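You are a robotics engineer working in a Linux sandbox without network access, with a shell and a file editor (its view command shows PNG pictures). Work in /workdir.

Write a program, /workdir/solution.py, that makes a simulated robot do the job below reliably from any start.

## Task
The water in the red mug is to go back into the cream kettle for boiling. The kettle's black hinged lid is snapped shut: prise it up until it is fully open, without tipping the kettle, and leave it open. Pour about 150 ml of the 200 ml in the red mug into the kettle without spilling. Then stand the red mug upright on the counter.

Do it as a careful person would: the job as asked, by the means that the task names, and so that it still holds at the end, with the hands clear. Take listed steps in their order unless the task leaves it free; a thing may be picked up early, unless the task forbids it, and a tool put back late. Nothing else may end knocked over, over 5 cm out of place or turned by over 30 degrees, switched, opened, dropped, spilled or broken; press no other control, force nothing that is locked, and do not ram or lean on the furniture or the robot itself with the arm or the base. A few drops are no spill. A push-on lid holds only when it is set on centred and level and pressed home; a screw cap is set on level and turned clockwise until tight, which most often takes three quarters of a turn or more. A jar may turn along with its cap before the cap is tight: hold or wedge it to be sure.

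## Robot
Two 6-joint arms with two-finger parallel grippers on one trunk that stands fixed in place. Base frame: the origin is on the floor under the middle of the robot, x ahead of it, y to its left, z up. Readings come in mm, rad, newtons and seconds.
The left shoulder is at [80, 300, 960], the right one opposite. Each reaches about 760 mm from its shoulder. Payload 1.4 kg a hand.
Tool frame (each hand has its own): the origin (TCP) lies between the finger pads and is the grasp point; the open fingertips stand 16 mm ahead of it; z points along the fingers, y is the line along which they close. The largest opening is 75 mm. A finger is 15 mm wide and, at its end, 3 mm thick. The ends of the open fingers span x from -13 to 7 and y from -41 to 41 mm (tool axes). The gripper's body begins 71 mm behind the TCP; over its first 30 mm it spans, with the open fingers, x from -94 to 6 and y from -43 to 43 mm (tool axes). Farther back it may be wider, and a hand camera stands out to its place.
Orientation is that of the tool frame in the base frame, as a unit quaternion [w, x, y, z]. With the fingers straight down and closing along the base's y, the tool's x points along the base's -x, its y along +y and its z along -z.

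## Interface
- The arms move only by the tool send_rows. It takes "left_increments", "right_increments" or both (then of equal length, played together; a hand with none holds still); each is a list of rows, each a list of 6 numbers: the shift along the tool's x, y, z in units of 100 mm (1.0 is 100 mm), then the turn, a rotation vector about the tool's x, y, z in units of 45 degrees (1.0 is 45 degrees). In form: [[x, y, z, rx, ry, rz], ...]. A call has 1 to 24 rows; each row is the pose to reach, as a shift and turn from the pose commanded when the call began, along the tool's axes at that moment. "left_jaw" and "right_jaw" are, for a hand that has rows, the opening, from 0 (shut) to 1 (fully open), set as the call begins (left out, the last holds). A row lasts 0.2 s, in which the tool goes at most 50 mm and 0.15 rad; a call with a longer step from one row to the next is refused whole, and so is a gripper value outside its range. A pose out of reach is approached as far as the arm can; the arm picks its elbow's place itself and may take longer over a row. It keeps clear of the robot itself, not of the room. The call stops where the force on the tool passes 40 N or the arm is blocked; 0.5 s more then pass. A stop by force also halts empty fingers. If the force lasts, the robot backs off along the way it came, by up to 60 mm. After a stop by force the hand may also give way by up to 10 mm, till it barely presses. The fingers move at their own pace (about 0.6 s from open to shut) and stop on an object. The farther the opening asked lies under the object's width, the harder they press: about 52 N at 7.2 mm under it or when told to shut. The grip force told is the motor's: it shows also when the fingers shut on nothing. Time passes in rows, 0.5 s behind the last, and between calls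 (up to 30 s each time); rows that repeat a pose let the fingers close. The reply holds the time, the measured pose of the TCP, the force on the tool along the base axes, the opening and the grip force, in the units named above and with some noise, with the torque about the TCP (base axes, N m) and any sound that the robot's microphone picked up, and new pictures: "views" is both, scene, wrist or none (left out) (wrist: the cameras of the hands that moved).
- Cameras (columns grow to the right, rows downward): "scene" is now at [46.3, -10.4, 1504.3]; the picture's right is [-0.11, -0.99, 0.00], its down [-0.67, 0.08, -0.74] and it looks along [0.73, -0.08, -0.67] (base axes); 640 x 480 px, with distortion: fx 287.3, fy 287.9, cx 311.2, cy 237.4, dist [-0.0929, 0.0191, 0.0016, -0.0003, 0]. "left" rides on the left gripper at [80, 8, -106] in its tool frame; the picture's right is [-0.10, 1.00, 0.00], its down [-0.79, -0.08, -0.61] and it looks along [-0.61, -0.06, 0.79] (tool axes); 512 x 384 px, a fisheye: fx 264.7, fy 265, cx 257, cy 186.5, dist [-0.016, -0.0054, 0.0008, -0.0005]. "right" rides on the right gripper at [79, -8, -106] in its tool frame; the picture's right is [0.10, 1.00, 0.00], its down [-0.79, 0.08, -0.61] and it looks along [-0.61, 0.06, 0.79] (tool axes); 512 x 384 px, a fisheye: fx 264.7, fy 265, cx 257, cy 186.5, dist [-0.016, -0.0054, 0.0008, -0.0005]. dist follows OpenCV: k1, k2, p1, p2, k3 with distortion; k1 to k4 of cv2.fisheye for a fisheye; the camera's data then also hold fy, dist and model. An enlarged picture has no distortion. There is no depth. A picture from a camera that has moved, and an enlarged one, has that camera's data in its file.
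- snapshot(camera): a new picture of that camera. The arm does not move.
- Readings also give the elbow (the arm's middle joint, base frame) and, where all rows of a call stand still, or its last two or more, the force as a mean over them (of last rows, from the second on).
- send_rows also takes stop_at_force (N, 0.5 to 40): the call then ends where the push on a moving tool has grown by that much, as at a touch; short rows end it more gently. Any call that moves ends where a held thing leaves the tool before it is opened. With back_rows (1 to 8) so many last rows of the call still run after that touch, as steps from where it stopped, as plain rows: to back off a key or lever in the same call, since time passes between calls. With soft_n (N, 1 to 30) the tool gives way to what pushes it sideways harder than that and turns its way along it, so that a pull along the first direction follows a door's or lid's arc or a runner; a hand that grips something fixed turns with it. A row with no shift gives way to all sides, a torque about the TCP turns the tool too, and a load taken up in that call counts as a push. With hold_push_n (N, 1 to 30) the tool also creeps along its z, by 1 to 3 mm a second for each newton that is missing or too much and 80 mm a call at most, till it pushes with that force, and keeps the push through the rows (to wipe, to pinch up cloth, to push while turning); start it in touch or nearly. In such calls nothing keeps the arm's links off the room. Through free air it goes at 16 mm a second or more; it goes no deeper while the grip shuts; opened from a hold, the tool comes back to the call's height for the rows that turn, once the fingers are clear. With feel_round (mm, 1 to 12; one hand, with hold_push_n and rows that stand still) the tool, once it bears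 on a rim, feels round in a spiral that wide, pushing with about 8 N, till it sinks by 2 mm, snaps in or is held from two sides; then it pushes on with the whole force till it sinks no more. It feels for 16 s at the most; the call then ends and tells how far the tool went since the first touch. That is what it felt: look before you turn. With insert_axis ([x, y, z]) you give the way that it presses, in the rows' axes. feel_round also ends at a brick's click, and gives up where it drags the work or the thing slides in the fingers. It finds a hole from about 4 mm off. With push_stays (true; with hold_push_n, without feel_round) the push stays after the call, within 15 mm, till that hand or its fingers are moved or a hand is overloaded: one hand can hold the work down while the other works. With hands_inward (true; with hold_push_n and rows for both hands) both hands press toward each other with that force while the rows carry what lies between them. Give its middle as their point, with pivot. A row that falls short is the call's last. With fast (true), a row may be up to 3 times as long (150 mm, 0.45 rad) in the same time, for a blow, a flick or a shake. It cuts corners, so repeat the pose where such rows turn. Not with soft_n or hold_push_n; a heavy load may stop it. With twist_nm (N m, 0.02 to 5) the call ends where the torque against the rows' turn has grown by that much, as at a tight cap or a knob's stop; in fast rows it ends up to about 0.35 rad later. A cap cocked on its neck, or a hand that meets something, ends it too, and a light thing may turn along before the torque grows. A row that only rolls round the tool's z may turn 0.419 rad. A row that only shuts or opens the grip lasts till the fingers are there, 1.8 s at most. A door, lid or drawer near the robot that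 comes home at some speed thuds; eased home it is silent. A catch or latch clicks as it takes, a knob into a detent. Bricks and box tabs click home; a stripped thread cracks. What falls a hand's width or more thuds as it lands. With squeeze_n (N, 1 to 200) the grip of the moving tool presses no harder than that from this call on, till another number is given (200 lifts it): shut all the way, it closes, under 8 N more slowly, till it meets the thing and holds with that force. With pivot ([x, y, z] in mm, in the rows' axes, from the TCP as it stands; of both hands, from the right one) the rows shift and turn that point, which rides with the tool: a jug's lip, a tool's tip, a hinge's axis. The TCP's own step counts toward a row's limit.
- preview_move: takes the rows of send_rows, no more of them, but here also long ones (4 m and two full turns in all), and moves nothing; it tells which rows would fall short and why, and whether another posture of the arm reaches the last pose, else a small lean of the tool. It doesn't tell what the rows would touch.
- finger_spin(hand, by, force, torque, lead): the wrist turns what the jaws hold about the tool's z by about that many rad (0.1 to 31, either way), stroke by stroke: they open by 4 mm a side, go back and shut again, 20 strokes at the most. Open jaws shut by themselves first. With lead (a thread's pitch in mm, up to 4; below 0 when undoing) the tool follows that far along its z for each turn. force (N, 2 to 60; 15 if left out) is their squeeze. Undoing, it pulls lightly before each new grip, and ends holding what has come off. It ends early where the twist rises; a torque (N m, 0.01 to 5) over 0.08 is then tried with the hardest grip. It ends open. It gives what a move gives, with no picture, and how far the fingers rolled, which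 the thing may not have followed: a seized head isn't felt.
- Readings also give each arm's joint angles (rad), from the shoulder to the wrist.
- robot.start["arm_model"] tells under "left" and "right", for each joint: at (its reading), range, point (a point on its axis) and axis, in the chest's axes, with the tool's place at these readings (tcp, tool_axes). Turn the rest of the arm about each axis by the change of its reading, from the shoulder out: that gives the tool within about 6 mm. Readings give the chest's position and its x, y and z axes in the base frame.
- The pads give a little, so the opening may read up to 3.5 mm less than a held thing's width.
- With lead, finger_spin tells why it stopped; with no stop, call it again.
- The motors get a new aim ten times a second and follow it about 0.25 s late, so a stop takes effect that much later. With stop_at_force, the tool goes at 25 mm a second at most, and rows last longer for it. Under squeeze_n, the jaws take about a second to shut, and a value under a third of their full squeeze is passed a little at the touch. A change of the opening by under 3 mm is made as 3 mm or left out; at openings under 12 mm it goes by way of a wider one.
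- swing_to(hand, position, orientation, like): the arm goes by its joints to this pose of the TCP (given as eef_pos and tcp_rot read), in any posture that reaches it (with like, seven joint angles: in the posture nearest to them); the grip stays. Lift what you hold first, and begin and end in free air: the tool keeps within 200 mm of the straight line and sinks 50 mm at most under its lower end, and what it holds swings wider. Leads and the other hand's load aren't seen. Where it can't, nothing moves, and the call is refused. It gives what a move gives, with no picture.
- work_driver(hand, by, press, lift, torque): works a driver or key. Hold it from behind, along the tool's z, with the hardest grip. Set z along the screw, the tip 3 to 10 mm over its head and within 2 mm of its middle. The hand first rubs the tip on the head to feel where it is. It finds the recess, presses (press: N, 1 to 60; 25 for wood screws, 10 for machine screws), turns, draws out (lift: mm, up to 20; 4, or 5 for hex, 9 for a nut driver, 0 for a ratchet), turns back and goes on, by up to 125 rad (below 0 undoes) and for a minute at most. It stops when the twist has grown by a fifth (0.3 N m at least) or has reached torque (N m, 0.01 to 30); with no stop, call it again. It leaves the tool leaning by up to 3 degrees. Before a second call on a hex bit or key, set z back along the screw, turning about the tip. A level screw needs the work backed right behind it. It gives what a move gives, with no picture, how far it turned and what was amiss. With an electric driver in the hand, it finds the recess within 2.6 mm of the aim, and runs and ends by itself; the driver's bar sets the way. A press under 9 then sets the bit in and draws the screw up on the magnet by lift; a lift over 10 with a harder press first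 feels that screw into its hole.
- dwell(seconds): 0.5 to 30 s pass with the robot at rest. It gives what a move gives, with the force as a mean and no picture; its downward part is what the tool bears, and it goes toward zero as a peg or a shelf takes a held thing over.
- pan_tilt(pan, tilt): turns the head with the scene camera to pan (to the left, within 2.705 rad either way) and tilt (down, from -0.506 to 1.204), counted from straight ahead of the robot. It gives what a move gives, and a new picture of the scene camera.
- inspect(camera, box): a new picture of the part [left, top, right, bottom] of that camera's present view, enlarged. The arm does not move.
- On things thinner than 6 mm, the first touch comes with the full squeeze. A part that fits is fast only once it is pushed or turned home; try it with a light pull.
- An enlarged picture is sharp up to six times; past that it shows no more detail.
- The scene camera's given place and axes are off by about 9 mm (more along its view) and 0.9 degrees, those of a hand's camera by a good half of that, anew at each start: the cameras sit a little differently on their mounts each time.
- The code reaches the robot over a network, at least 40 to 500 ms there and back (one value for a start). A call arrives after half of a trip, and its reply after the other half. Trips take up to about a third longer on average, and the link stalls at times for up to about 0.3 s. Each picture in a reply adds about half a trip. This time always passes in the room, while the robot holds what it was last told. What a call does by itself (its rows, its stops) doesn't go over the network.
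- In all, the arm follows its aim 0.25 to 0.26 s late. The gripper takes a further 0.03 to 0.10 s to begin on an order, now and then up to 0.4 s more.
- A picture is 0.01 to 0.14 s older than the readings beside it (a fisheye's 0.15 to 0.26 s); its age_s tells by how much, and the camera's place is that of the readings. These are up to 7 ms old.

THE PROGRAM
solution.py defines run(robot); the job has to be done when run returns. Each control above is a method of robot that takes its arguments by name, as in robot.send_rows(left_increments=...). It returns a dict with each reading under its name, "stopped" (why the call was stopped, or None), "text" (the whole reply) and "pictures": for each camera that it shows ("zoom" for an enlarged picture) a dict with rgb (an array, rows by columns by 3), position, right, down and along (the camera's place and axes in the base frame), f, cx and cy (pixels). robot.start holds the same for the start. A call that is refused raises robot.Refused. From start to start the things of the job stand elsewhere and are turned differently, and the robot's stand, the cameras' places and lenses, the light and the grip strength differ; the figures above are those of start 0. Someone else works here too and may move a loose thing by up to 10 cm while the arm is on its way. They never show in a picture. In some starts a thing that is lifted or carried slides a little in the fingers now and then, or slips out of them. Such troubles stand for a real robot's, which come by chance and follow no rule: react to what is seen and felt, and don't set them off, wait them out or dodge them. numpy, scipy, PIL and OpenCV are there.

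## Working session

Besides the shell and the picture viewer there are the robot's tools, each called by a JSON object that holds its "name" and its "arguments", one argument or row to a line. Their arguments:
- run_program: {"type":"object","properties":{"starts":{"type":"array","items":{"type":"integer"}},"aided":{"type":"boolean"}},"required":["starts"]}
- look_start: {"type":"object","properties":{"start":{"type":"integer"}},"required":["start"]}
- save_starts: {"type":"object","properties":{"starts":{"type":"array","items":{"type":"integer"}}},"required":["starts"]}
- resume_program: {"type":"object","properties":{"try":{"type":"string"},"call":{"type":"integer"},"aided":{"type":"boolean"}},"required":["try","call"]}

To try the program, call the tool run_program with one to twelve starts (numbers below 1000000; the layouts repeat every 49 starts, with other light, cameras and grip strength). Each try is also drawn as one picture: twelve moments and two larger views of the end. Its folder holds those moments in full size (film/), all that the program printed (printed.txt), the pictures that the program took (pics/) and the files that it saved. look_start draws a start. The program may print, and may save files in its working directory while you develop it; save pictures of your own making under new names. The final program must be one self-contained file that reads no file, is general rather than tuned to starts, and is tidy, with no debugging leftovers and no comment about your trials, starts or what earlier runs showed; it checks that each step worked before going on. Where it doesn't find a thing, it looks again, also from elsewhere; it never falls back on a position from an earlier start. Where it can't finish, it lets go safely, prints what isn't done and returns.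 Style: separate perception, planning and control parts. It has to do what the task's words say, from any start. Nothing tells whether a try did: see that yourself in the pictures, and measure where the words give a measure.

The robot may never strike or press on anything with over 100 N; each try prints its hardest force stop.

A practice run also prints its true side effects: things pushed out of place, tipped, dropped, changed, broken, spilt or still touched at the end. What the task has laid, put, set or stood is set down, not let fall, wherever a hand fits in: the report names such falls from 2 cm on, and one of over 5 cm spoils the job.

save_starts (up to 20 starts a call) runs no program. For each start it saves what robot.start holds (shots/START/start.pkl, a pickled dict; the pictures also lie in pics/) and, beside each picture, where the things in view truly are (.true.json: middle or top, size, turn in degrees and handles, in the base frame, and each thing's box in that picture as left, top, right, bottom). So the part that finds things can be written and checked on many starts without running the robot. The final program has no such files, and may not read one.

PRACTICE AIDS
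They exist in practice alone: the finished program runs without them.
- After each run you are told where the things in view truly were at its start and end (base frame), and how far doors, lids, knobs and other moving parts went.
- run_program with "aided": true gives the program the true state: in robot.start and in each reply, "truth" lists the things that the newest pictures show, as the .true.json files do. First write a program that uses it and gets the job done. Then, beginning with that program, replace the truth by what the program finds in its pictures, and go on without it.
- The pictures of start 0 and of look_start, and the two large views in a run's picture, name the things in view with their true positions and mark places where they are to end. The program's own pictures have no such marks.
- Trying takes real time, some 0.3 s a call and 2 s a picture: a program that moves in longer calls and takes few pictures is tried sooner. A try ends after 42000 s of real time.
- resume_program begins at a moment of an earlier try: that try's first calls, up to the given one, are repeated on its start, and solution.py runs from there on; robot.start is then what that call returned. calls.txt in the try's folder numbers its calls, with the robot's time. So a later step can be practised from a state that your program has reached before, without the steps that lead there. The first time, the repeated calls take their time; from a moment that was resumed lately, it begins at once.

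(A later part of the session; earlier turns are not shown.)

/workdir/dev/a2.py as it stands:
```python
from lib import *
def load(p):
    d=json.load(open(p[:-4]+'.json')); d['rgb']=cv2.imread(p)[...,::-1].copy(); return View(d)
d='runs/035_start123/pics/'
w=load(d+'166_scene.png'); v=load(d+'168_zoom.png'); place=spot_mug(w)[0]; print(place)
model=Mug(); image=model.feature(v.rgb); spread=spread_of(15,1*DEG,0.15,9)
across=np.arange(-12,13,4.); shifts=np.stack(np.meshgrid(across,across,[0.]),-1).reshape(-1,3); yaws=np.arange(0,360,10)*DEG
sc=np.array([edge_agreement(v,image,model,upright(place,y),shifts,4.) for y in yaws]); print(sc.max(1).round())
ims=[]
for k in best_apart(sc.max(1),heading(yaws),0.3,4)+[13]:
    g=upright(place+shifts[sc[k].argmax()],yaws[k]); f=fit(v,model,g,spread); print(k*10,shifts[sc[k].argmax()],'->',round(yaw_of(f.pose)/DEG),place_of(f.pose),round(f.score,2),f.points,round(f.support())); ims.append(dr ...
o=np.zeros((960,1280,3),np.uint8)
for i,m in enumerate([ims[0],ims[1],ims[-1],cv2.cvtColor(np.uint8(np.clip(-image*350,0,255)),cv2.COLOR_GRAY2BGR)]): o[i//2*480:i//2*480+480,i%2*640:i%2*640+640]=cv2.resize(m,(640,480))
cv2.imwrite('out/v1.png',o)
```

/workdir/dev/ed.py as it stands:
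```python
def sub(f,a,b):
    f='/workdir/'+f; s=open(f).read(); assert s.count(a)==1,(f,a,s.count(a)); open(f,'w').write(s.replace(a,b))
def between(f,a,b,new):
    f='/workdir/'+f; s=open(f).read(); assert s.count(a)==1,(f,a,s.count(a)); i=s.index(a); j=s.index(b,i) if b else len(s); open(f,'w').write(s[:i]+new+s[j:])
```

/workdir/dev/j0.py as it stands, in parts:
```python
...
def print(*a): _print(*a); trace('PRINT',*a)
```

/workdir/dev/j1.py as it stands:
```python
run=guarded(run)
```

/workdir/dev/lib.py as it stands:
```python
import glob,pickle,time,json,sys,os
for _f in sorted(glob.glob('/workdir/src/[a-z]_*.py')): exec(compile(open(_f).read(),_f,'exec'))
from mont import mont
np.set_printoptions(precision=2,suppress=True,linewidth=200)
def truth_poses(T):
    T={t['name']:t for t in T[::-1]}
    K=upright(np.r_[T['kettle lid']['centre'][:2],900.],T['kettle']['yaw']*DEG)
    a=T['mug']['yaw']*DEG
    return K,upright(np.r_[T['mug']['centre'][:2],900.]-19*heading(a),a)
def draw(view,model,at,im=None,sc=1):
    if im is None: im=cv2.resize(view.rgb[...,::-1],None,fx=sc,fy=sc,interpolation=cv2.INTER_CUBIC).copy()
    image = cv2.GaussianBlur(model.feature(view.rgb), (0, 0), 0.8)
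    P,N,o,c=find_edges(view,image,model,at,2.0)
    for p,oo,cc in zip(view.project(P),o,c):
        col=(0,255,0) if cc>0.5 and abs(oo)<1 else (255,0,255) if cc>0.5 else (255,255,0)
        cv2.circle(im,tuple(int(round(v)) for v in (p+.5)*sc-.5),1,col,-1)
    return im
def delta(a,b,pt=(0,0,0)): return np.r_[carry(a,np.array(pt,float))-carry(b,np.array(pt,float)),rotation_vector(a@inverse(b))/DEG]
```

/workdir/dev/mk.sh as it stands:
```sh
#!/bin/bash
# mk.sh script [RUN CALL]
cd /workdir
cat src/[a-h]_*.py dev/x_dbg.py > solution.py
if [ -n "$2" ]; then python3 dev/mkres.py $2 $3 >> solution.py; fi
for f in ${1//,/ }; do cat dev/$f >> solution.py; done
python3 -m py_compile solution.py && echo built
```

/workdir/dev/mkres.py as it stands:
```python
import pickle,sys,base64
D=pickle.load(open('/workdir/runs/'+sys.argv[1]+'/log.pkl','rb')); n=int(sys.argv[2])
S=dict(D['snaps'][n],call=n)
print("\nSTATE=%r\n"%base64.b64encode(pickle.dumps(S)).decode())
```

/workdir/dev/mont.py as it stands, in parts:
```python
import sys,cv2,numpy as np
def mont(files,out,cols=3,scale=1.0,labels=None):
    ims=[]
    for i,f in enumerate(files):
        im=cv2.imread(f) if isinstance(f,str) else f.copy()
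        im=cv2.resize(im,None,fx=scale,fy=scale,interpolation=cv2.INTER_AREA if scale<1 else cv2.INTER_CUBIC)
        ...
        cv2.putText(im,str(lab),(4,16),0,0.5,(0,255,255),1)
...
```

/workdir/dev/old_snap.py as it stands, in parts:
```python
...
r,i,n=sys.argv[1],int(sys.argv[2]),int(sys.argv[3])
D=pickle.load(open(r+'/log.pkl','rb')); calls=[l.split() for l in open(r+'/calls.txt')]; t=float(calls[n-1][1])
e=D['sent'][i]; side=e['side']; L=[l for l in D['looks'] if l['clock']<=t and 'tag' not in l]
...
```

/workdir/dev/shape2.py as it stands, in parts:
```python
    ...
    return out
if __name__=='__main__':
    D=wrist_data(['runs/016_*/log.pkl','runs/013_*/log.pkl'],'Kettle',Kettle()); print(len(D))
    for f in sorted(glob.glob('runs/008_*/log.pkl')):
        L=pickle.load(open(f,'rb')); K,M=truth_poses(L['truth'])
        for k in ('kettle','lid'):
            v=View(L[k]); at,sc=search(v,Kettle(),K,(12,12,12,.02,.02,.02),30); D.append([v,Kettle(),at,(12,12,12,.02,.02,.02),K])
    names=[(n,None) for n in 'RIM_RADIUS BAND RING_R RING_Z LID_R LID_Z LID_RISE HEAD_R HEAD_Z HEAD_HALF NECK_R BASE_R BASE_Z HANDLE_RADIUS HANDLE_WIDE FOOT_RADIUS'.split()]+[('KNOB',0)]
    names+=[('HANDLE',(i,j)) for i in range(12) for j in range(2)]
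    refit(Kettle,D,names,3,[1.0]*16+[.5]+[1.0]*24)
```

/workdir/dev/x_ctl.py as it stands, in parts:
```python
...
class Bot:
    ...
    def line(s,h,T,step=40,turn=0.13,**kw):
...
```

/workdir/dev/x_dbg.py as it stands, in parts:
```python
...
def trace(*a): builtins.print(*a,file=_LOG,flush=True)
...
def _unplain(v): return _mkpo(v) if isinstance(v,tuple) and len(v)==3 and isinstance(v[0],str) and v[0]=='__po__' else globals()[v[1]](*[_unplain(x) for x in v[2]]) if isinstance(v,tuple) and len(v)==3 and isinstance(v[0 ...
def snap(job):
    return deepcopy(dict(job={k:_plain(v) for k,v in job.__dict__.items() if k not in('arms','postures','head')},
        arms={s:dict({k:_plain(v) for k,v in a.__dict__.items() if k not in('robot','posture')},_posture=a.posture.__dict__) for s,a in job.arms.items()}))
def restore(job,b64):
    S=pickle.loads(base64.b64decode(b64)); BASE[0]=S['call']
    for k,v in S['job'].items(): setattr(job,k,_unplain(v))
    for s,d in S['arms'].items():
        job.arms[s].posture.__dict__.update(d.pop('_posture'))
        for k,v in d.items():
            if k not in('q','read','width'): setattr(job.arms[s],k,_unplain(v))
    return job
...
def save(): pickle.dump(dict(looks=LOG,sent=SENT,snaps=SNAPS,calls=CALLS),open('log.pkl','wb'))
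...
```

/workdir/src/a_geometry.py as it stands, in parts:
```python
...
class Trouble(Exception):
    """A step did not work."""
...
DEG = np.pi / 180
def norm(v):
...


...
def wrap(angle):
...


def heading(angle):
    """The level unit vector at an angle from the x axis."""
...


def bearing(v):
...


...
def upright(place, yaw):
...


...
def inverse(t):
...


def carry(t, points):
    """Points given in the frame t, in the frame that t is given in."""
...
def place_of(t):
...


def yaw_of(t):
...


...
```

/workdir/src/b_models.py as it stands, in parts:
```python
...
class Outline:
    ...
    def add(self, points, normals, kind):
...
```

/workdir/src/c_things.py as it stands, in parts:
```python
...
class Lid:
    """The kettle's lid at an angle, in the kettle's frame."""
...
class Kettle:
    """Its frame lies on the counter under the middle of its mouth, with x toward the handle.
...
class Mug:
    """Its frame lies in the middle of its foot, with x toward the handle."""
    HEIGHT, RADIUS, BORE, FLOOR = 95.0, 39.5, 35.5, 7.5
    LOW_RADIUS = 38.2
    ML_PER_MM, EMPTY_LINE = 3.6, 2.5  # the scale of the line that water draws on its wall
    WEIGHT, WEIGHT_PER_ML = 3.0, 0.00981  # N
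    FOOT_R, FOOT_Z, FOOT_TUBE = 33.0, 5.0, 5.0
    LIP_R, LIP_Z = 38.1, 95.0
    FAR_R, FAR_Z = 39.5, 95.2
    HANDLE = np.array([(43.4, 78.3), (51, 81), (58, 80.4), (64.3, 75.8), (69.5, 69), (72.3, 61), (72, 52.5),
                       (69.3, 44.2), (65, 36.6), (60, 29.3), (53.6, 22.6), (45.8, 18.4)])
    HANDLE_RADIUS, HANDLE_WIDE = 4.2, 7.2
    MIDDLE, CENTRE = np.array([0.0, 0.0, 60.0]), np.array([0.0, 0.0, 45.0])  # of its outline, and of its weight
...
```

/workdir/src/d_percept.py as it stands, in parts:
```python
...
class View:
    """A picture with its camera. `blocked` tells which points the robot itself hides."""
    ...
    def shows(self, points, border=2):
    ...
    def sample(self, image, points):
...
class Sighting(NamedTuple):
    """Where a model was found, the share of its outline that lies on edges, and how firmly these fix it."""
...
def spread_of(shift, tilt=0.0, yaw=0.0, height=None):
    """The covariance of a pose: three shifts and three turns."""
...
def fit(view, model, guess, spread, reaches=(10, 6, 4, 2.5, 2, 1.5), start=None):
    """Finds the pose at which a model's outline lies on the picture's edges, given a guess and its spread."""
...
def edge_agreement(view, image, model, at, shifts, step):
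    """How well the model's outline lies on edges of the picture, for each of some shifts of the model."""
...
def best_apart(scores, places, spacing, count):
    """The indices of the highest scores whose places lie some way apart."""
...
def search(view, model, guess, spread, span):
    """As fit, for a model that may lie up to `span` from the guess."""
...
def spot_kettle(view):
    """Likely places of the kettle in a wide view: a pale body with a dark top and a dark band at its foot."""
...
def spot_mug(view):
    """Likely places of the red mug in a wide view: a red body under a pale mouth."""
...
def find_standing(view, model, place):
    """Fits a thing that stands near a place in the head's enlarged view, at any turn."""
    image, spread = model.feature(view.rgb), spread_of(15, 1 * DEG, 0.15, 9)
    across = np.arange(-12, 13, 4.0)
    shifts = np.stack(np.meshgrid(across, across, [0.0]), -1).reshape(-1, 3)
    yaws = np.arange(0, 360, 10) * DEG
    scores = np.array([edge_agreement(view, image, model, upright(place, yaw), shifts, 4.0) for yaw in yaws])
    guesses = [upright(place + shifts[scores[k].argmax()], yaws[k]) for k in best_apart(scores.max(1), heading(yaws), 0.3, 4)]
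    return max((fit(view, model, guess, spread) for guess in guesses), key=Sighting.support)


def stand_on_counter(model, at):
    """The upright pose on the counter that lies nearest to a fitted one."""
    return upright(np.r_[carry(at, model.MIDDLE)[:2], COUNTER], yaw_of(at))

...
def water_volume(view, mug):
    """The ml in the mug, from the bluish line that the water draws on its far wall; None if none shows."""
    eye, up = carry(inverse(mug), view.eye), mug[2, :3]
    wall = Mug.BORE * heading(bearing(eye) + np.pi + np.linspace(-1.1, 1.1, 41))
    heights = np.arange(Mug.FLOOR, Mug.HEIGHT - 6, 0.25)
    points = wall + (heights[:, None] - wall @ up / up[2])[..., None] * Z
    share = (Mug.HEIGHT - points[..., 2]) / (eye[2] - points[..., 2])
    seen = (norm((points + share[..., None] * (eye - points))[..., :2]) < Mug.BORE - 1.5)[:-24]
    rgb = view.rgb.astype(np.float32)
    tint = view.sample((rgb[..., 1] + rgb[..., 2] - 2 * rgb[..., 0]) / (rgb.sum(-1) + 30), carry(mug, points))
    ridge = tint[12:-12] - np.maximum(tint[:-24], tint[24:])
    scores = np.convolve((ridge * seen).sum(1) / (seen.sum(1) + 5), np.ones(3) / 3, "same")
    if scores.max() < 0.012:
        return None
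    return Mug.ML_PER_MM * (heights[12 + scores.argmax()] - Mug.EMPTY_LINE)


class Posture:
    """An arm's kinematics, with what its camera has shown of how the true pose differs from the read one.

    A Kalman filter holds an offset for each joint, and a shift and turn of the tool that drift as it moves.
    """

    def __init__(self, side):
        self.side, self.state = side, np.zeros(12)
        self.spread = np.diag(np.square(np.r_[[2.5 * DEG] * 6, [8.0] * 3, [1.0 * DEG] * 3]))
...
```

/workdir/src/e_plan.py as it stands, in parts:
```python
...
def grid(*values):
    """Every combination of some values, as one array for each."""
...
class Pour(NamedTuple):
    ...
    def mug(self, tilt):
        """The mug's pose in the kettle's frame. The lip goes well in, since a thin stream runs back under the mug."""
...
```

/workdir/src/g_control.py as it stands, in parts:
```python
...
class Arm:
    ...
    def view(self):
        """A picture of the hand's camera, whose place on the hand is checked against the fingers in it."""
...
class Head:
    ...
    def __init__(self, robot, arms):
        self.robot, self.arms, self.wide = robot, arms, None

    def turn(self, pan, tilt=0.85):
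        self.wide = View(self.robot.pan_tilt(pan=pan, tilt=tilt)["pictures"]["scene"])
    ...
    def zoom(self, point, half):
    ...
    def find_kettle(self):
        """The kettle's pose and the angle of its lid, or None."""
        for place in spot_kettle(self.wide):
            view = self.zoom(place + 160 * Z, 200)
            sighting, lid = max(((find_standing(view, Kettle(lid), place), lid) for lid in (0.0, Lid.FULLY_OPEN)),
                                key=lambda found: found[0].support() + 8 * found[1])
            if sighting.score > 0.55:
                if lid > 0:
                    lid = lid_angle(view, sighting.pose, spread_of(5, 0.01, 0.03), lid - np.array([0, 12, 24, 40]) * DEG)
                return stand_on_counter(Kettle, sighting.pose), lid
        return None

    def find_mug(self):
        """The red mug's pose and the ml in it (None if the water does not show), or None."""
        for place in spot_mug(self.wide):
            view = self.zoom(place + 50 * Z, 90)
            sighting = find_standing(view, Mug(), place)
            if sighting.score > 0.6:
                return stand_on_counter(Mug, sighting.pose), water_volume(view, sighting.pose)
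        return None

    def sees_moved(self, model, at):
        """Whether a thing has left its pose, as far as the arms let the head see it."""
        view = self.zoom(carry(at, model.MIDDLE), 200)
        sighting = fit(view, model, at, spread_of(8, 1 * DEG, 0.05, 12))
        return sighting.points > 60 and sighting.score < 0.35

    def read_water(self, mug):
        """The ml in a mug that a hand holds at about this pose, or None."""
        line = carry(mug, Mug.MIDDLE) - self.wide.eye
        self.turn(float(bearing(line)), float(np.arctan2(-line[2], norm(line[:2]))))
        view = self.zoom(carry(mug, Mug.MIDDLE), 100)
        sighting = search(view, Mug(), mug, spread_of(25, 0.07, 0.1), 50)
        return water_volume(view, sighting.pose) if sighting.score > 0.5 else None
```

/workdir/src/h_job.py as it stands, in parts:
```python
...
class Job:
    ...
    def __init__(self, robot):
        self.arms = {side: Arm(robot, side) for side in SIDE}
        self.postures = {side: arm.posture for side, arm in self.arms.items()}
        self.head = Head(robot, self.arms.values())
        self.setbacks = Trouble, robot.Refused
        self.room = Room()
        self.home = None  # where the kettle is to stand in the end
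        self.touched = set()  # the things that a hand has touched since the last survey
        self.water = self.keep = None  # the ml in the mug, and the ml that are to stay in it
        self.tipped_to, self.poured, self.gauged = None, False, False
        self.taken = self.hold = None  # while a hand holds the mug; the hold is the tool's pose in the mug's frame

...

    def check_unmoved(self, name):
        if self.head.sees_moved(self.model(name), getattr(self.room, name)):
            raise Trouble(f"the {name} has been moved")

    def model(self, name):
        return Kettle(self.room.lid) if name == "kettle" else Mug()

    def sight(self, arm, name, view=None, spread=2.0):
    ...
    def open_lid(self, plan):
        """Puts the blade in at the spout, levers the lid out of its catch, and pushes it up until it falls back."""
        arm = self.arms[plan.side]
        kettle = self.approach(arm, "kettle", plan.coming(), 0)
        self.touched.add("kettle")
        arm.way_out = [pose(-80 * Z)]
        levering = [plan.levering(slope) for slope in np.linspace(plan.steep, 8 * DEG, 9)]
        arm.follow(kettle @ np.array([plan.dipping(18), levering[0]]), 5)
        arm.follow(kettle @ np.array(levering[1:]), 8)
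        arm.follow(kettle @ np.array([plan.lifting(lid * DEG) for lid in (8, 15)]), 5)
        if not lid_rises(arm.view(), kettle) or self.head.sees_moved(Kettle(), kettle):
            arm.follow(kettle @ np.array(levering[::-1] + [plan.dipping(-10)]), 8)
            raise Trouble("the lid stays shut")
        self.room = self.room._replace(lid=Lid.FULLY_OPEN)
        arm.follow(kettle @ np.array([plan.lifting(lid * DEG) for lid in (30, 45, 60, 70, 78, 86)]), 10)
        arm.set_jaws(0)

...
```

View /workdir/out/v1.png

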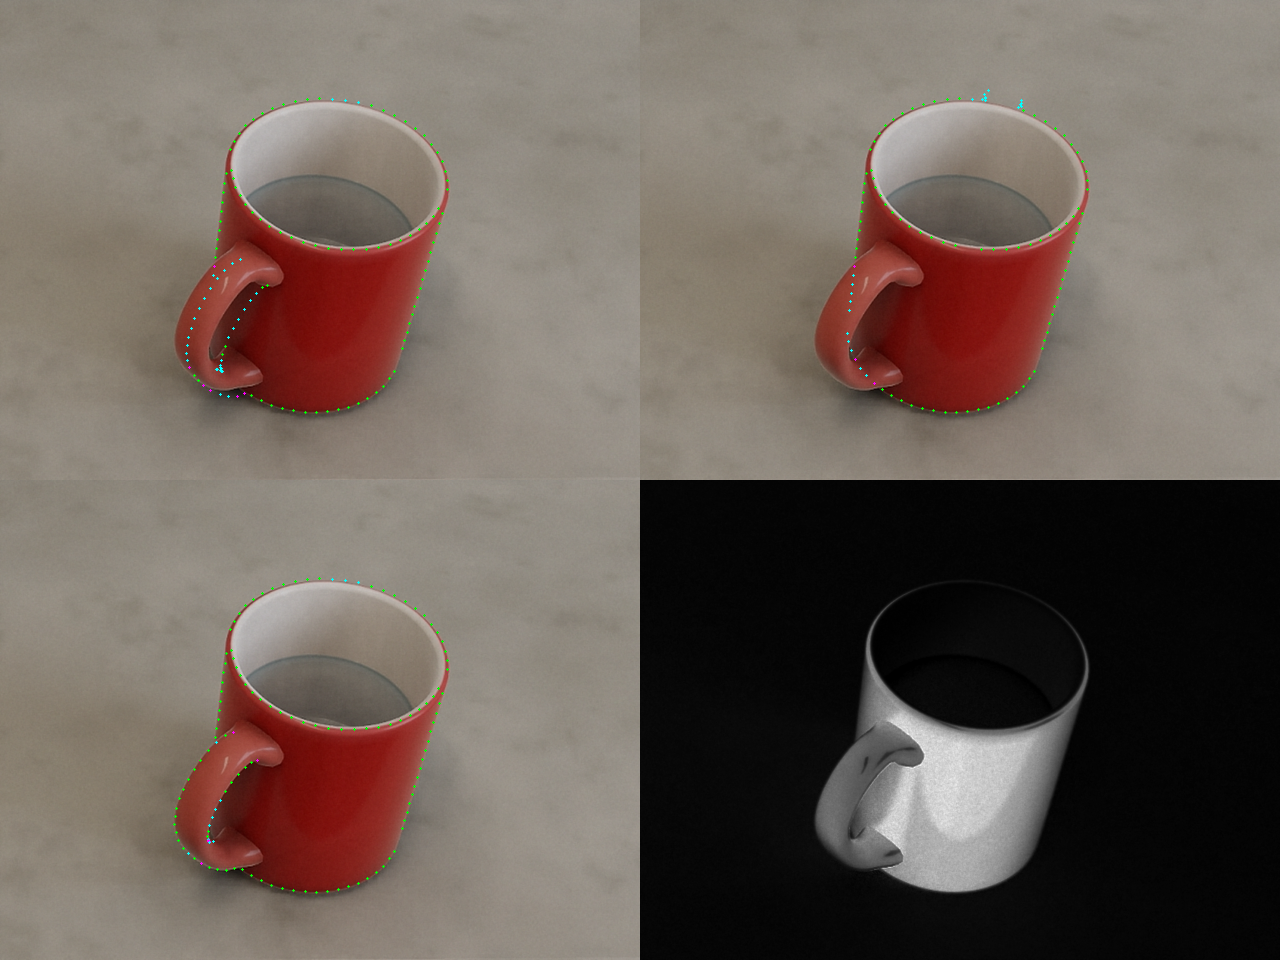

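```bash
cd /workdir/dev; cat > _e.py <<'E'
from ed import *
sub('src/d_percept.py','''    guesses = [upright(place + shifts[scores[k].argmax()], yaws[k]) for k in best_apart(scores.max(1), heading(yaws), 0.3, 4)]
    return max((fit(view, model, guess, spread) for guess in guesses), key=Sighting.support)
''','''    guesses = [upright(place + shifts[scores[k].argmax()], yaws[k]) for k in best_apart(scores.max(1), heading(yaws), 0.3, 4)]
    first = max((fit(view, model, guess, spread) for guess in guesses), key=Sighting.support)
    # With the place known, a finer scan shows the turn more surely.
    guesses = first.pose @ upright((0, 0, 0), np.arange(0, 360, 3) * DEG)
    scores = [edge_agreement(view, image, model, guess, np.zeros((1, 3)), 2.0)[0] for guess in guesses]
    return max(first, fit(view, model, guesses[np.argmax(scores)], spread, (4, 2.5, 2, 1.5)), key=Sighting.support)
''')
sub('src/g_control.py','''        self.robot, self.arms, self.wide = robot, arms, None
''','''        self.robot, self.arms, self.wide = robot, arms, None
        self.found = {}  # for each kind of thing, the pose at which it last appeared to this camera
''')
sub('src/g_control.py','''                return stand_on_counter(Kettle, sighting.pose), lid
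''','''                self.found[Kettle] = sighting.pose
                return stand_on_counter(Kettle, sighting.pose), lid
''')
sub('src/g_control.py','''                return stand_on_counter(Mug, sighting.pose), water''','''                self.found[Mug] = sighting.pose
                return stand_on_counter(Mug, sighting.pose), water''')
between('src/g_control.py','    def sees_moved(','    def read_water','''    def sees_moved(self, model):
        """Whether a thing has left the place where it was last found, as far as the arms let the head see it."""
        at = self.found[type(model)]
        sighting = fit(self.zoom(carry(at, model.MIDDLE), 200), model, at, spread_of(8, 1 * DEG, 0.05))
        return sighting.points > 60 and sighting.score < 0.35

''')
between('src/h_job.py','    def check_unmoved(','    def model(','''    def check_unmoved(self, name):
        """The head gives one alarm for each thing, as an arm in its view may mislead it. The hands look as well."""
        if name not in self.alarms and self.head.sees_moved(self.model(name)):
            self.alarms.add(name)
            raise Trouble(f"the {name} seems to have been moved")

''')
sub('src/h_job.py','''        self.water = self.keep = None''','''        self.alarms = set()  # the things that the head has seen moved
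        self.water = self.keep = None''')
sub('src/h_job.py','self.head.sees_moved(Kettle(), kettle)','self.head.sees_moved(Kettle())')
sub('dev/x_dbg.py',"if k not in('arms','postures','head')},","if k not in('arms','postures','head','setbacks')},found={k.__name__:v for k,v in job.head.found.items()},")
sub('dev/x_dbg.py',"    for k,v in S['job'].items(): setattr(job,k,_unplain(v))\n","    for k,v in S['job'].items(): setattr(job,k,_unplain(v))\n    job.head.found={globals()[k]:v for k,v in S.get('found',{}).items()}\n")
E
python3 _e.py; rm _e.py; cd ..; cat > dev/a3.py <<'E'
from lib import *
def mkview(e):
    v=View.__new__(View); v.__dict__.update(e['view']); v.rgb=e['rgb']; v.blocked=None; return v
part=int(sys.argv[1]); n=0; rows=[]
for f in sorted(glob.glob('runs/0[23]*/log.pkl'))[part::2]:
    try: L=pickle.load(open(f,'rb'))['looks']
    except Exception: continue
    last=None
    for e in L:
        if e.get('tag')!='standing' or e['model']!='Mug' or 'mug' not in e['truth']: continue
        t=e['truth']['mug']
        if t['tilt']>1 or (t['yaw'],t['centre'])==last: continue
        last=(t['yaw'],t['centre']); t0=time.time()
        r=find_standing(mkview(e),Mug(),place_of(e['guess']))
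        a,b=wrap(yaw_of(e['found'])-t['yaw']*DEG)/DEG,wrap(yaw_of(r.pose)-t['yaw']*DEG)/DEG
        rows.append((a,b,e['score'],r.score,time.time()-t0))
        if max(abs(a),abs(b))>4: print(f.split('/')[1],round(e['clock']),t['yaw'],'old',round(a),round(e['score'],2),'new',round(b),round(r.score,2))
R=np.array(rows); print(len(R),'rms',np.sqrt((np.clip(R[:,:2],-10,10)**2).mean(0)),'score',R[:,2:4].mean(0),R[:,2:4].min(0),'cpu',R[:,4].mean())
E
export OMP_NUM_THREADS=1 OPENBLAS_NUM_THREADS=1; (dev/r a3 0 > out/a.txt 2>&1 & dev/r a3 1 > out/b.txt 2>&1; wait); tail -n 20 out/a.txt out/b.txt; cat >> dev/a2.py <<'E'
r=find_standing(v,model,place); print(yaw_of(r.pose)/DEG,r.score)
w=load(d+'091_scene.png'); kv=load(d+'092_zoom.png'); t=time.time(); k=find_standing(kv,Kettle(Lid.FULLY_OPEN),spot_kettle(w)[0]); print(time.time()-t,place_of(k.pose),k.score)
z=load(d+'124_zoom.png')
for at in (k.pose,stand_on_counter(Kettle,k.pose)): s=fit(z,Kettle(Lid.FULLY_OPEN),at,spread_of(8,DEG,0.05)); print(s.score,s.points)
E
dev/r a2 | tail -4
```

```text
==> out/a.txt <==
39 rms [0.75 0.75] score [0.86 0.86] [0.77 0.77] cpu 0.9753638047438401

==> out/b.txt <==
41 rms [0.68 0.68] score [0.87 0.87] [0.8 0.8] cpu 0.9723302329458842
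131.99400264478768 0.7988599898124636
1.9909889698028564 [606.01 155.37 881.77] 0.7405142013094677
0.4190045560859748 273
0.14411758950778417 272
```

```bash
cd /workdir; awk '/> gauge_water/{f=1} f; /< gauge_water/{f=0}' runs/035_start102/trace.txt | cut -c1-150;  awk '/> gauge_water/{f=1} f; /< gauge_water/{f=0}' runs/035_start110/trace.txt | grep "look\|< read" | cut -c1-150; awk '/> gauge_water/{f=1} f; /< gauge_water/{f=0}' runs/035_start127/trace.txt | grep "look\|< read" | cut -c1-150; for r in 102 110 127; do ls runs/035_start$r/pics | grep "zoom.png" | tr '\n' ' '; echo; done
```

```text
174s #93 > gauge_water
   held 0.87
   hold [-0.7 -0.8  0.8 -1.   4.7  1.1] w 12.7 tilt 0.9 lag [-0.4 -3.1  3.3 -0.9 -0.2 -0.5] true 4
182s #96 > read_water
   look Mug 0.86 span 50 off [-21.5 -13.2  14.1   2.5  -3.9  -1.4]
184s #98 < read_water None  K[540. 279.] y-77.0 t0 lid 82.0 M[304.0, 118.0, 1024.0] y96.0 t4
   held 0.91
   hold [-2.6 -1.4  0.9 -0.7  3.8  0.7] w 12.7 tilt 1.5 lag [-1.7 -1.1 -0.5 -0.5  0.4 -0.3] true 3
188s #100 > read_water
   look Mug 0.84 span 50 off [-23.7 -13.   11.8   2.6  -4.2  -1.7]
189s #102 < read_water None  K[540. 279.] y-77.0 t0 lid 82.0 M[303.0, 41.0, 1020.0] y81.0 t3
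189s #102 < gauge_water 49.8 False  K[540. 279.] y-77.0 t0 lid 82.0 M[303.0, 41.0, 1020.0] y81.0 t3
   look Mug 0.82 span 50 off [-13.9 -20.9   7.6   2.3  -2.3   2.4]
176s #93 < read_water None  K[493.  75.] y54.0 t0 lid 81.9 M[316.0, 40.0, 1015.0] y89.0 t9
   look Mug 0.85 span 50 off [-14.  -17.2   8.6   2.8  -1.8   0.8]
181s #97 < read_water 59.4  K[493.  75.] y54.0 t0 lid 81.9 M[315.0, 122.0, 1021.0] y101.0 t3
   look Mug 0.94 span 50 off [  3.2  29.9 -10.    1.5  -2.7   0.6]
229s #121 < read_water None  K[528. 104.] y-101.0 t0 lid 82.0 M[302.0, 156.0, 1026.0] y97.0 t3
   look Mug 0.93 span 50 off [  8.4  23.2 -10.7   0.   -2.5   0.1]
234s #125 < read_water 45.0  K[528. 104.] y-101.0 t0 lid 82.0 M[312.0, 79.0, 1028.0] y83.0 t2
007_zoom.png 008_zoom.png 011_zoom.png 035_zoom.png 043_zoom.png 044_zoom.png 047_zoom.png 071_zoom.png 072_zoom.png 075_zoom.png 098_zoom.png 103_zoom.png 122_zoom.png 126_zoom.png 141_zoom.png 142_zoom.png 
007_zoom.png 008_zoom.png 011_zoom.png 034_zoom.png 043_zoom.png 044_zoom.png 047_zoom.png 069_zoom.png 070_zoom.png 073_zoom.png 094_zoom.png 097_zoom.png 116_zoom.png 120_zoom.png 139_zoom.png 140_zoom.png 
004_zoom.png 005_zoom.png 008_zoom.png 036_zoom.png 037_zoom.png 040_zoom.png 060_zoom.png 068_zoom.png 069_zoom.png 072_zoom.png 099_zoom.png 100_zoom.png 103_zoom.png 122_zoom.png 126_zoom.png 147_zoom.png 151_zoom.png 166_zoom.png 167_zoom.png 169_zoom.png 192_zoom.png 193_zoom.png 
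```

```bash
cd /workdir; python3 - <<'E'
from PIL import Image
d='/workdir/runs/035_start'
ims=[Image.open(d+n+'_zoom.png').convert('RGB').resize((640,480)).crop((110,0,530,480)) for n in ('102/pics/122','102/pics/126','110/pics/116','110/pics/120','127/pics/147','127/pics/151')]
o=Image.new('RGB',(1260,960))
for i,m in enumerate(ims): o.paste(m,(i%3*420,i//3*480))
o.save('/workdir/out/v1.png')
E
```

```text
(no output)
```

View /workdir/out/v1.png

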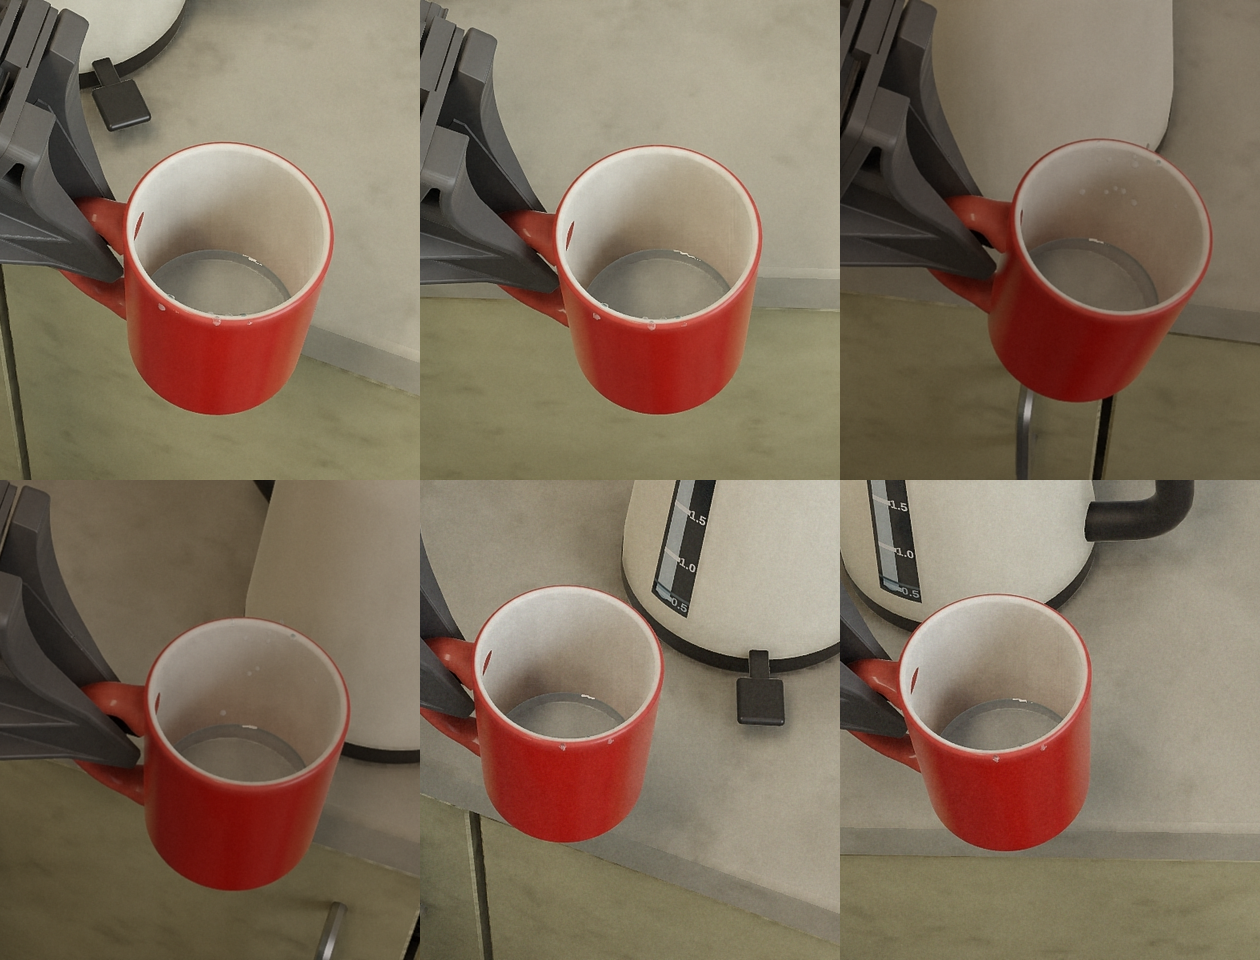

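```bash
cd /workdir; cat > dev/a4.py <<'E'
from lib import *
import re
def load(p):
    d=json.load(open(p[:-4]+'.json')); d['rgb']=cv2.imread(p)[...,::-1].copy(); return View(d)
out=[]
for run in sorted(glob.glob('runs/03[3-9]*')+glob.glob('runs/04*')):
    if not os.path.exists(run+'/trace.txt'): continue
    zs=sorted(glob.glob(run+'/pics/*_zoom.png')); calls=[l.split() for l in open(run+'/calls.txt')]
    insp=[int(c[0]) for c in calls if c[-1]=='inspect']
    if len(insp)!=len(zs): print('skip',run,len(insp),len(zs)); continue
    for l in open(run+'/trace.txt'):
        m=re.search(r'#(\d+) < (read_water|show_water) (\S+).* M\[(.*?)\] y(\S+) t',l)
        if not m or int(m[1]) not in insp: continue
        v=load(zs[insp.index(int(m[1]))]); c=np.array(eval(m[4])); a=float(m[5])*DEG
        s=search(v,Mug(),upright(c-47*Z-19*heading(a),a),spread_of(25,.07,.1),50); out.append((run[5:],'low',v.__dict__,s.pose,m[3]))
    w=load(sorted(glob.glob(run+'/pics/*_scene.png'))[1]); v=load(zs[1]); s=find_standing(v,Mug(),spot_mug(w)[0]); out.append((run[5:],'full',v.__dict__,s.pose,water_volume(v,s.pose)))
pickle.dump(out,open('out/water.pkl','wb')); print(len(out))
E
dev/r a4; cat > dev/a5.py <<'E'
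from lib import *
import matplotlib; matplotlib.use('Agg'); import matplotlib.pyplot as plt
D=pickle.load(open('out/water.pkl','rb'))
def prof(view,mug):
    eye, up = carry(inverse(mug), view.eye), mug[2, :3]
    wall = Mug.BORE * heading(bearing(eye) + np.pi + np.linspace(-1.1, 1.1, 41))
    heights = np.arange(Mug.FLOOR, Mug.HEIGHT - 6, 0.25)
    points = wall + (heights[:, None] - wall @ up / up[2])[..., None] * Z
    share = (Mug.HEIGHT - points[..., 2]) / (eye[2] - points[..., 2])
    seen = (norm((points + share[..., None] * (eye - points))[..., :2]) < Mug.BORE - 1.5)
    rgb = view.rgb.astype(np.float32)
    tint = view.sample((rgb[..., 1] + rgb[..., 2] - 2 * rgb[..., 0]) / (rgb.sum(-1) + 30), carry(mug, points))
    return Mug.ML_PER_MM*(heights-Mug.EMPTY_LINE),np.where(seen.sum(1)>4,(tint*seen).sum(1)/(seen.sum(1)+1e-9),np.nan)
fig,ax=plt.subplots(5,6,figsize=(16,10))
for a,(n,k,d,p,r) in zip(ax.ravel(),D):
    v=View.__new__(View); v.__dict__.update(d); x,y=prof(v,p); a.plot(x,y); a.set_title(f'{n} {k} {str(r)[:5]}',fontsize=8); a.grid()
plt.tight_layout(); plt.savefig('out/v1.png',dpi=80)
E
dev/r a5
```

```text
skip runs/033_start36 28 0
26Traceback (most recent call last):
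  File "/workdir/dev/a5.py", line 2, in <module>
    import matplotlib; matplotlib.use('Agg'); import matplotlib.pyplot as plt
    ^^^^^^^^^^^^^^^^^
ModuleNotFoundError: No module named 'matplotlib'
```

```bash
cd /workdir; python3 - <<'E'
s=open('dev/a5.py').read()
s=s.replace("import matplotlib; matplotlib.use('Agg'); import matplotlib.pyplot as plt\n","")
s=s[:s.index('fig,ax')]+'''
if __name__=='__main__':
  o=np.full((1000,1320,3),255,np.uint8)
  for i,(n,k,d,p,r) in enumerate(D[:30]):
    v=View.__new__(View); v.__dict__.update(d); x,y=prof(v,p); ox,oy=i%6*220,i//6*200; ok=np.isfinite(y)
    y0=np.nanmedian(y)
    for g in range(0,301,50): cv2.line(o,(ox+int(g*.7),oy+15),(ox+int(g*.7),oy+195),(220,220,220))
    for g in (-.04,-.02,0,.02,.04,.06,.08): cv2.line(o,(ox,oy+130-int(g*1400)),(ox+210,oy+130-int(g*1400)),(220,220,220))
    cv2.polylines(o,[np.int32(np.c_[ox+x[ok]*.7,oy+130-(y[ok]-y0)*1400])],False,(200,0,0)); cv2.putText(o,f'{n} {k} {str(r)[:5]}',(ox,oy+12),0,.42,(0,0,0))
  cv2.imwrite('out/v1.png',o)
'''
open('dev/a5.py','w').write(s)
E
dev/r a5
```

```text
(no output)
```

View /workdir/out/v1.png

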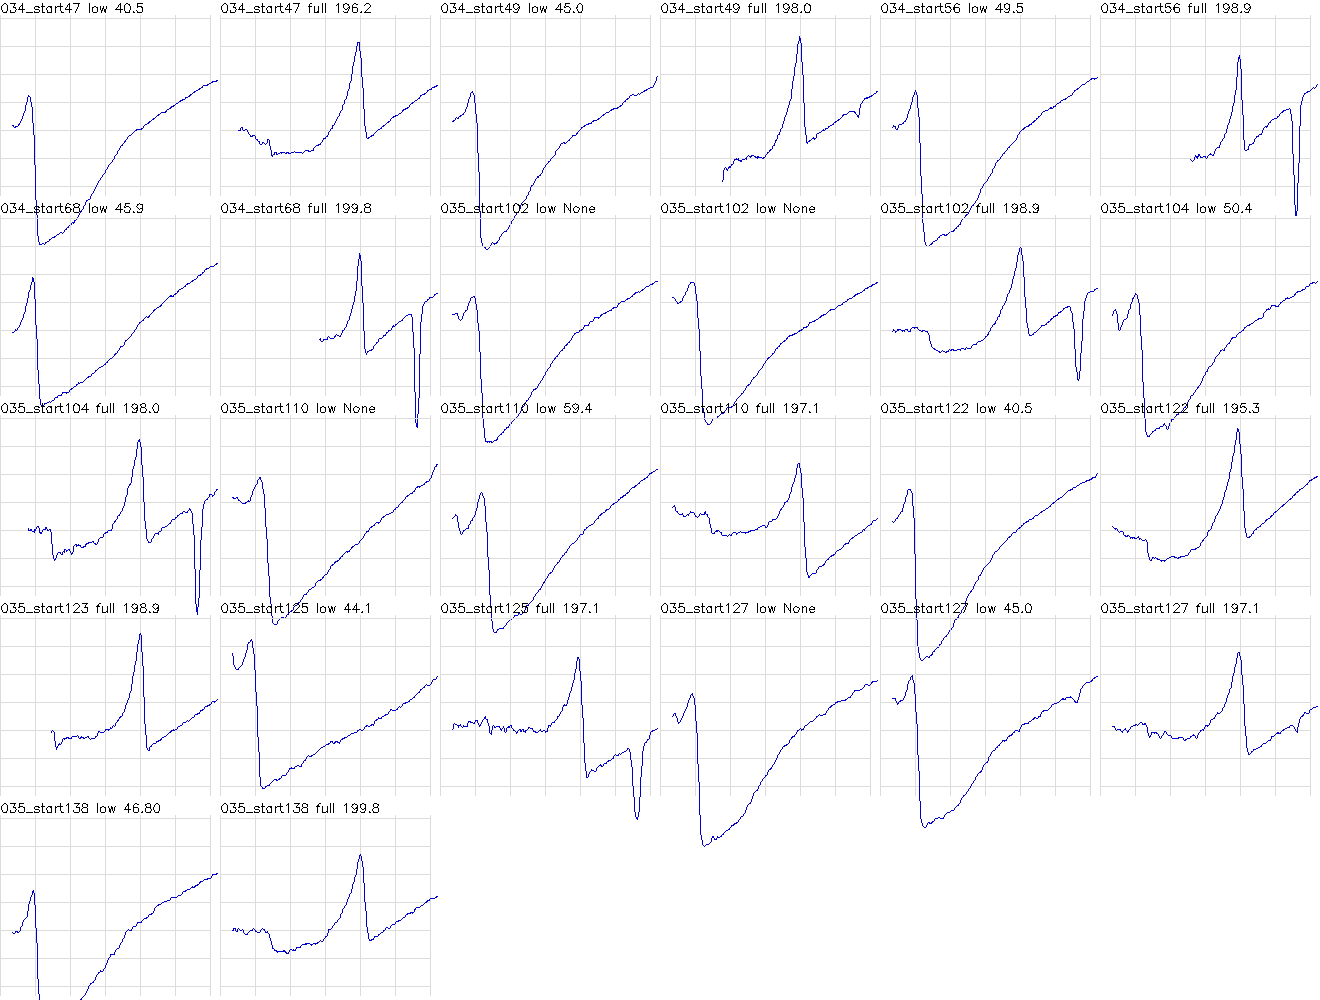

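```bash
cd /workdir/dev; cat > _e.py <<'E'
from ed import *
sub('src/d_percept.py','''    """The ml in the mug, from the bluish line that the water draws on its far wall; None if none shows."""''','''    """The ml in the mug, from where the water's bluish tint ends on its far wall; None if that does not show."""''')
sub('src/d_percept.py','Mug.BORE - 1.5)[:-24]','Mug.BORE - 1.5)[:-12]')
between('src/d_percept.py','    ridge = tint[12:-12]','class Posture','''    drop = np.clip(tint[:-12] - tint[12:], -0.12, 0.12)
    scores = np.convolve((drop * seen).sum(1) / (seen.sum(1) + 5), np.ones(3) / 3, "same")
    if scores.max() < 0.03:
        return None
    return Mug.ML_PER_MM * (heights[scores.argmax()] - Mug.EMPTY_LINE)


''')
E
python3 _e.py; rm _e.py; cd ..; cat > dev/a6.py <<'E'
from lib import *
for n,k,d,p,r in pickle.load(open('out/water.pkl','rb')):
    v=View.__new__(View); v.__dict__.update(d); w=water_volume(v,p); print(n[4:],k,str(r)[:5],w and round(w,1),end=' | ')
E
dev/r a6; echo; cat > dev/a7.py <<'E'
from lib import *
def mkview(e):
    v=View.__new__(View); v.__dict__.update(e['view']); v.rgb=e['rgb']; v.blocked=None; return v
for f in sorted(glob.glob('runs/0[23]*/log.pkl')):
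    try: L=pickle.load(open(f,'rb'))['looks']
    except Exception: continue
    w=[water_volume(mkview(e),e['found']) for e in L if e.get('tag')=='standing' and e['model']=='Mug']
    if w: print(f.split('/')[1][:3]+f.split('/')[1][9:],[x and round(x) for x in w],end=' ')
E
dev/r a7
```

```text
start47 low 40.5 44.1 | start47 full 196.2 198.9 | start49 low 45.0 48.6 | start49 full 198.0 199.8 | start56 low 49.5 53.1 | start56 full 198.9 198.9 | start68 low 45.9 47.7 | start68 full 199.8 199.8 | start102 low None 52.2 | start102 low None 51.3 | start102 full 198.9 201.6 | start104 low 50.4 54.9 | start104 full 198.0 199.8 | start110 low None 63.0 | start110 low 59.4 63.9 | start110 full 197.1 199.8 | start122 low 40.5 45.9 | start122 full 195.3 198.0 | start123 full 198.9 200.7 | start125 low 44.1 46.8 | start125 full 197.1 198.9 | start127 low None 49.5 | start127 low 45.0 48.6 | start127 full 197.1 199.8 | start138 low 46.80 47.7 | start138 full 199.8 201.6 | 
02012 [201, 201, 201, 201, 51] 02017 [197, 197, None] 02036 [201, 201, 176, 176, None] 0220 [202, 202, 202, 202] 02236 [201, None, 201, 201] 02318 [202, 202, 202, 202, 202, 202, 202, 202] 02323 [201, 201, 201, 200, 200, 200, 200] 02324 [199, 199, 199, 199, 199, 199, 199, 199] 02336 [201, 201, 201] 0241 [200, 200, 200] 02416 [201, 201, 201, 201, 202, 202] 02418 [202, 202, 202, 202, 201, 201] 02419 [201, 201, 201, 200, 201, 201] 02424 [199, 199, 199, 199, 199, 199] 02427 [201, 201, 201, 201] 02435 [201, 201, 200, 200] 02439 [204, 204, 203, 203] 0244 [198, 199, 198, 198] 02443 [201, 201, 201, 201, 201, 201] 02447 [199, 199, 199, 199, 199, 199, 199, 199, 199, 199, 199, 199, 199, 199, 199, 199, 199] 0247 [201, 201, 201, 201] 02536 [201, 201, 201, 201, 201, 201, 201, 201, 201, 201, None] 02547 [199, 199, 199, 197, 197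, 197, 197, 197, None, 197, None, None, None, None] 03447 [199, 199, 199, 45, 45] 03449 [200, 200, 200, 199, 198, None, None] 03456 [198, 198, 198, 198, 197, None] 03468 [200, 200, 200, 200, 199, 199, None, None] 
```

```bash
cd /workdir; sed -i 's/ML_PER_MM, EMPTY_LINE = 3.6, 2.5/ML_PER_MM, EMPTY_LINE = 3.66, 3.5/' src/c_things.py; dev/r a6 | cut -c1-420; echo; dev/mk.sh j0.py,j1.py; python3 - <<'E'
import runpy,pickle,os
os.chdir('/tmp'); g=runpy.run_path('/workdir/solution.py')
class R:
    class Refused(Exception): pass
    start=pickle.load(open('/workdir/shots/0/start.pkl','rb'))
j=g['Job'](R()); j.head.found[g['Mug']]=g['pose'](); print(len(pickle.dumps(g['snap'](j))))
E
```

```text
start47 low 40.5 41.2 | start47 full 196.2 198.6 | start49 low 45.0 45.8 | start49 full 198.0 199.5 | start56 low 49.5 50.3 | start56 full 198.9 198.6 | start68 low 45.9 44.8 | start68 full 199.8 199.5 | start102 low None 49.4 | start102 low None 48.5 | start102 full 198.9 201.3 | start104 low 50.4 52.2 | start104 full 198.0 199.5 | start110 low None 60.4 | start110 low 59.4 61.3 | start110 full 197.1 199.5 | start12

built
4430
```

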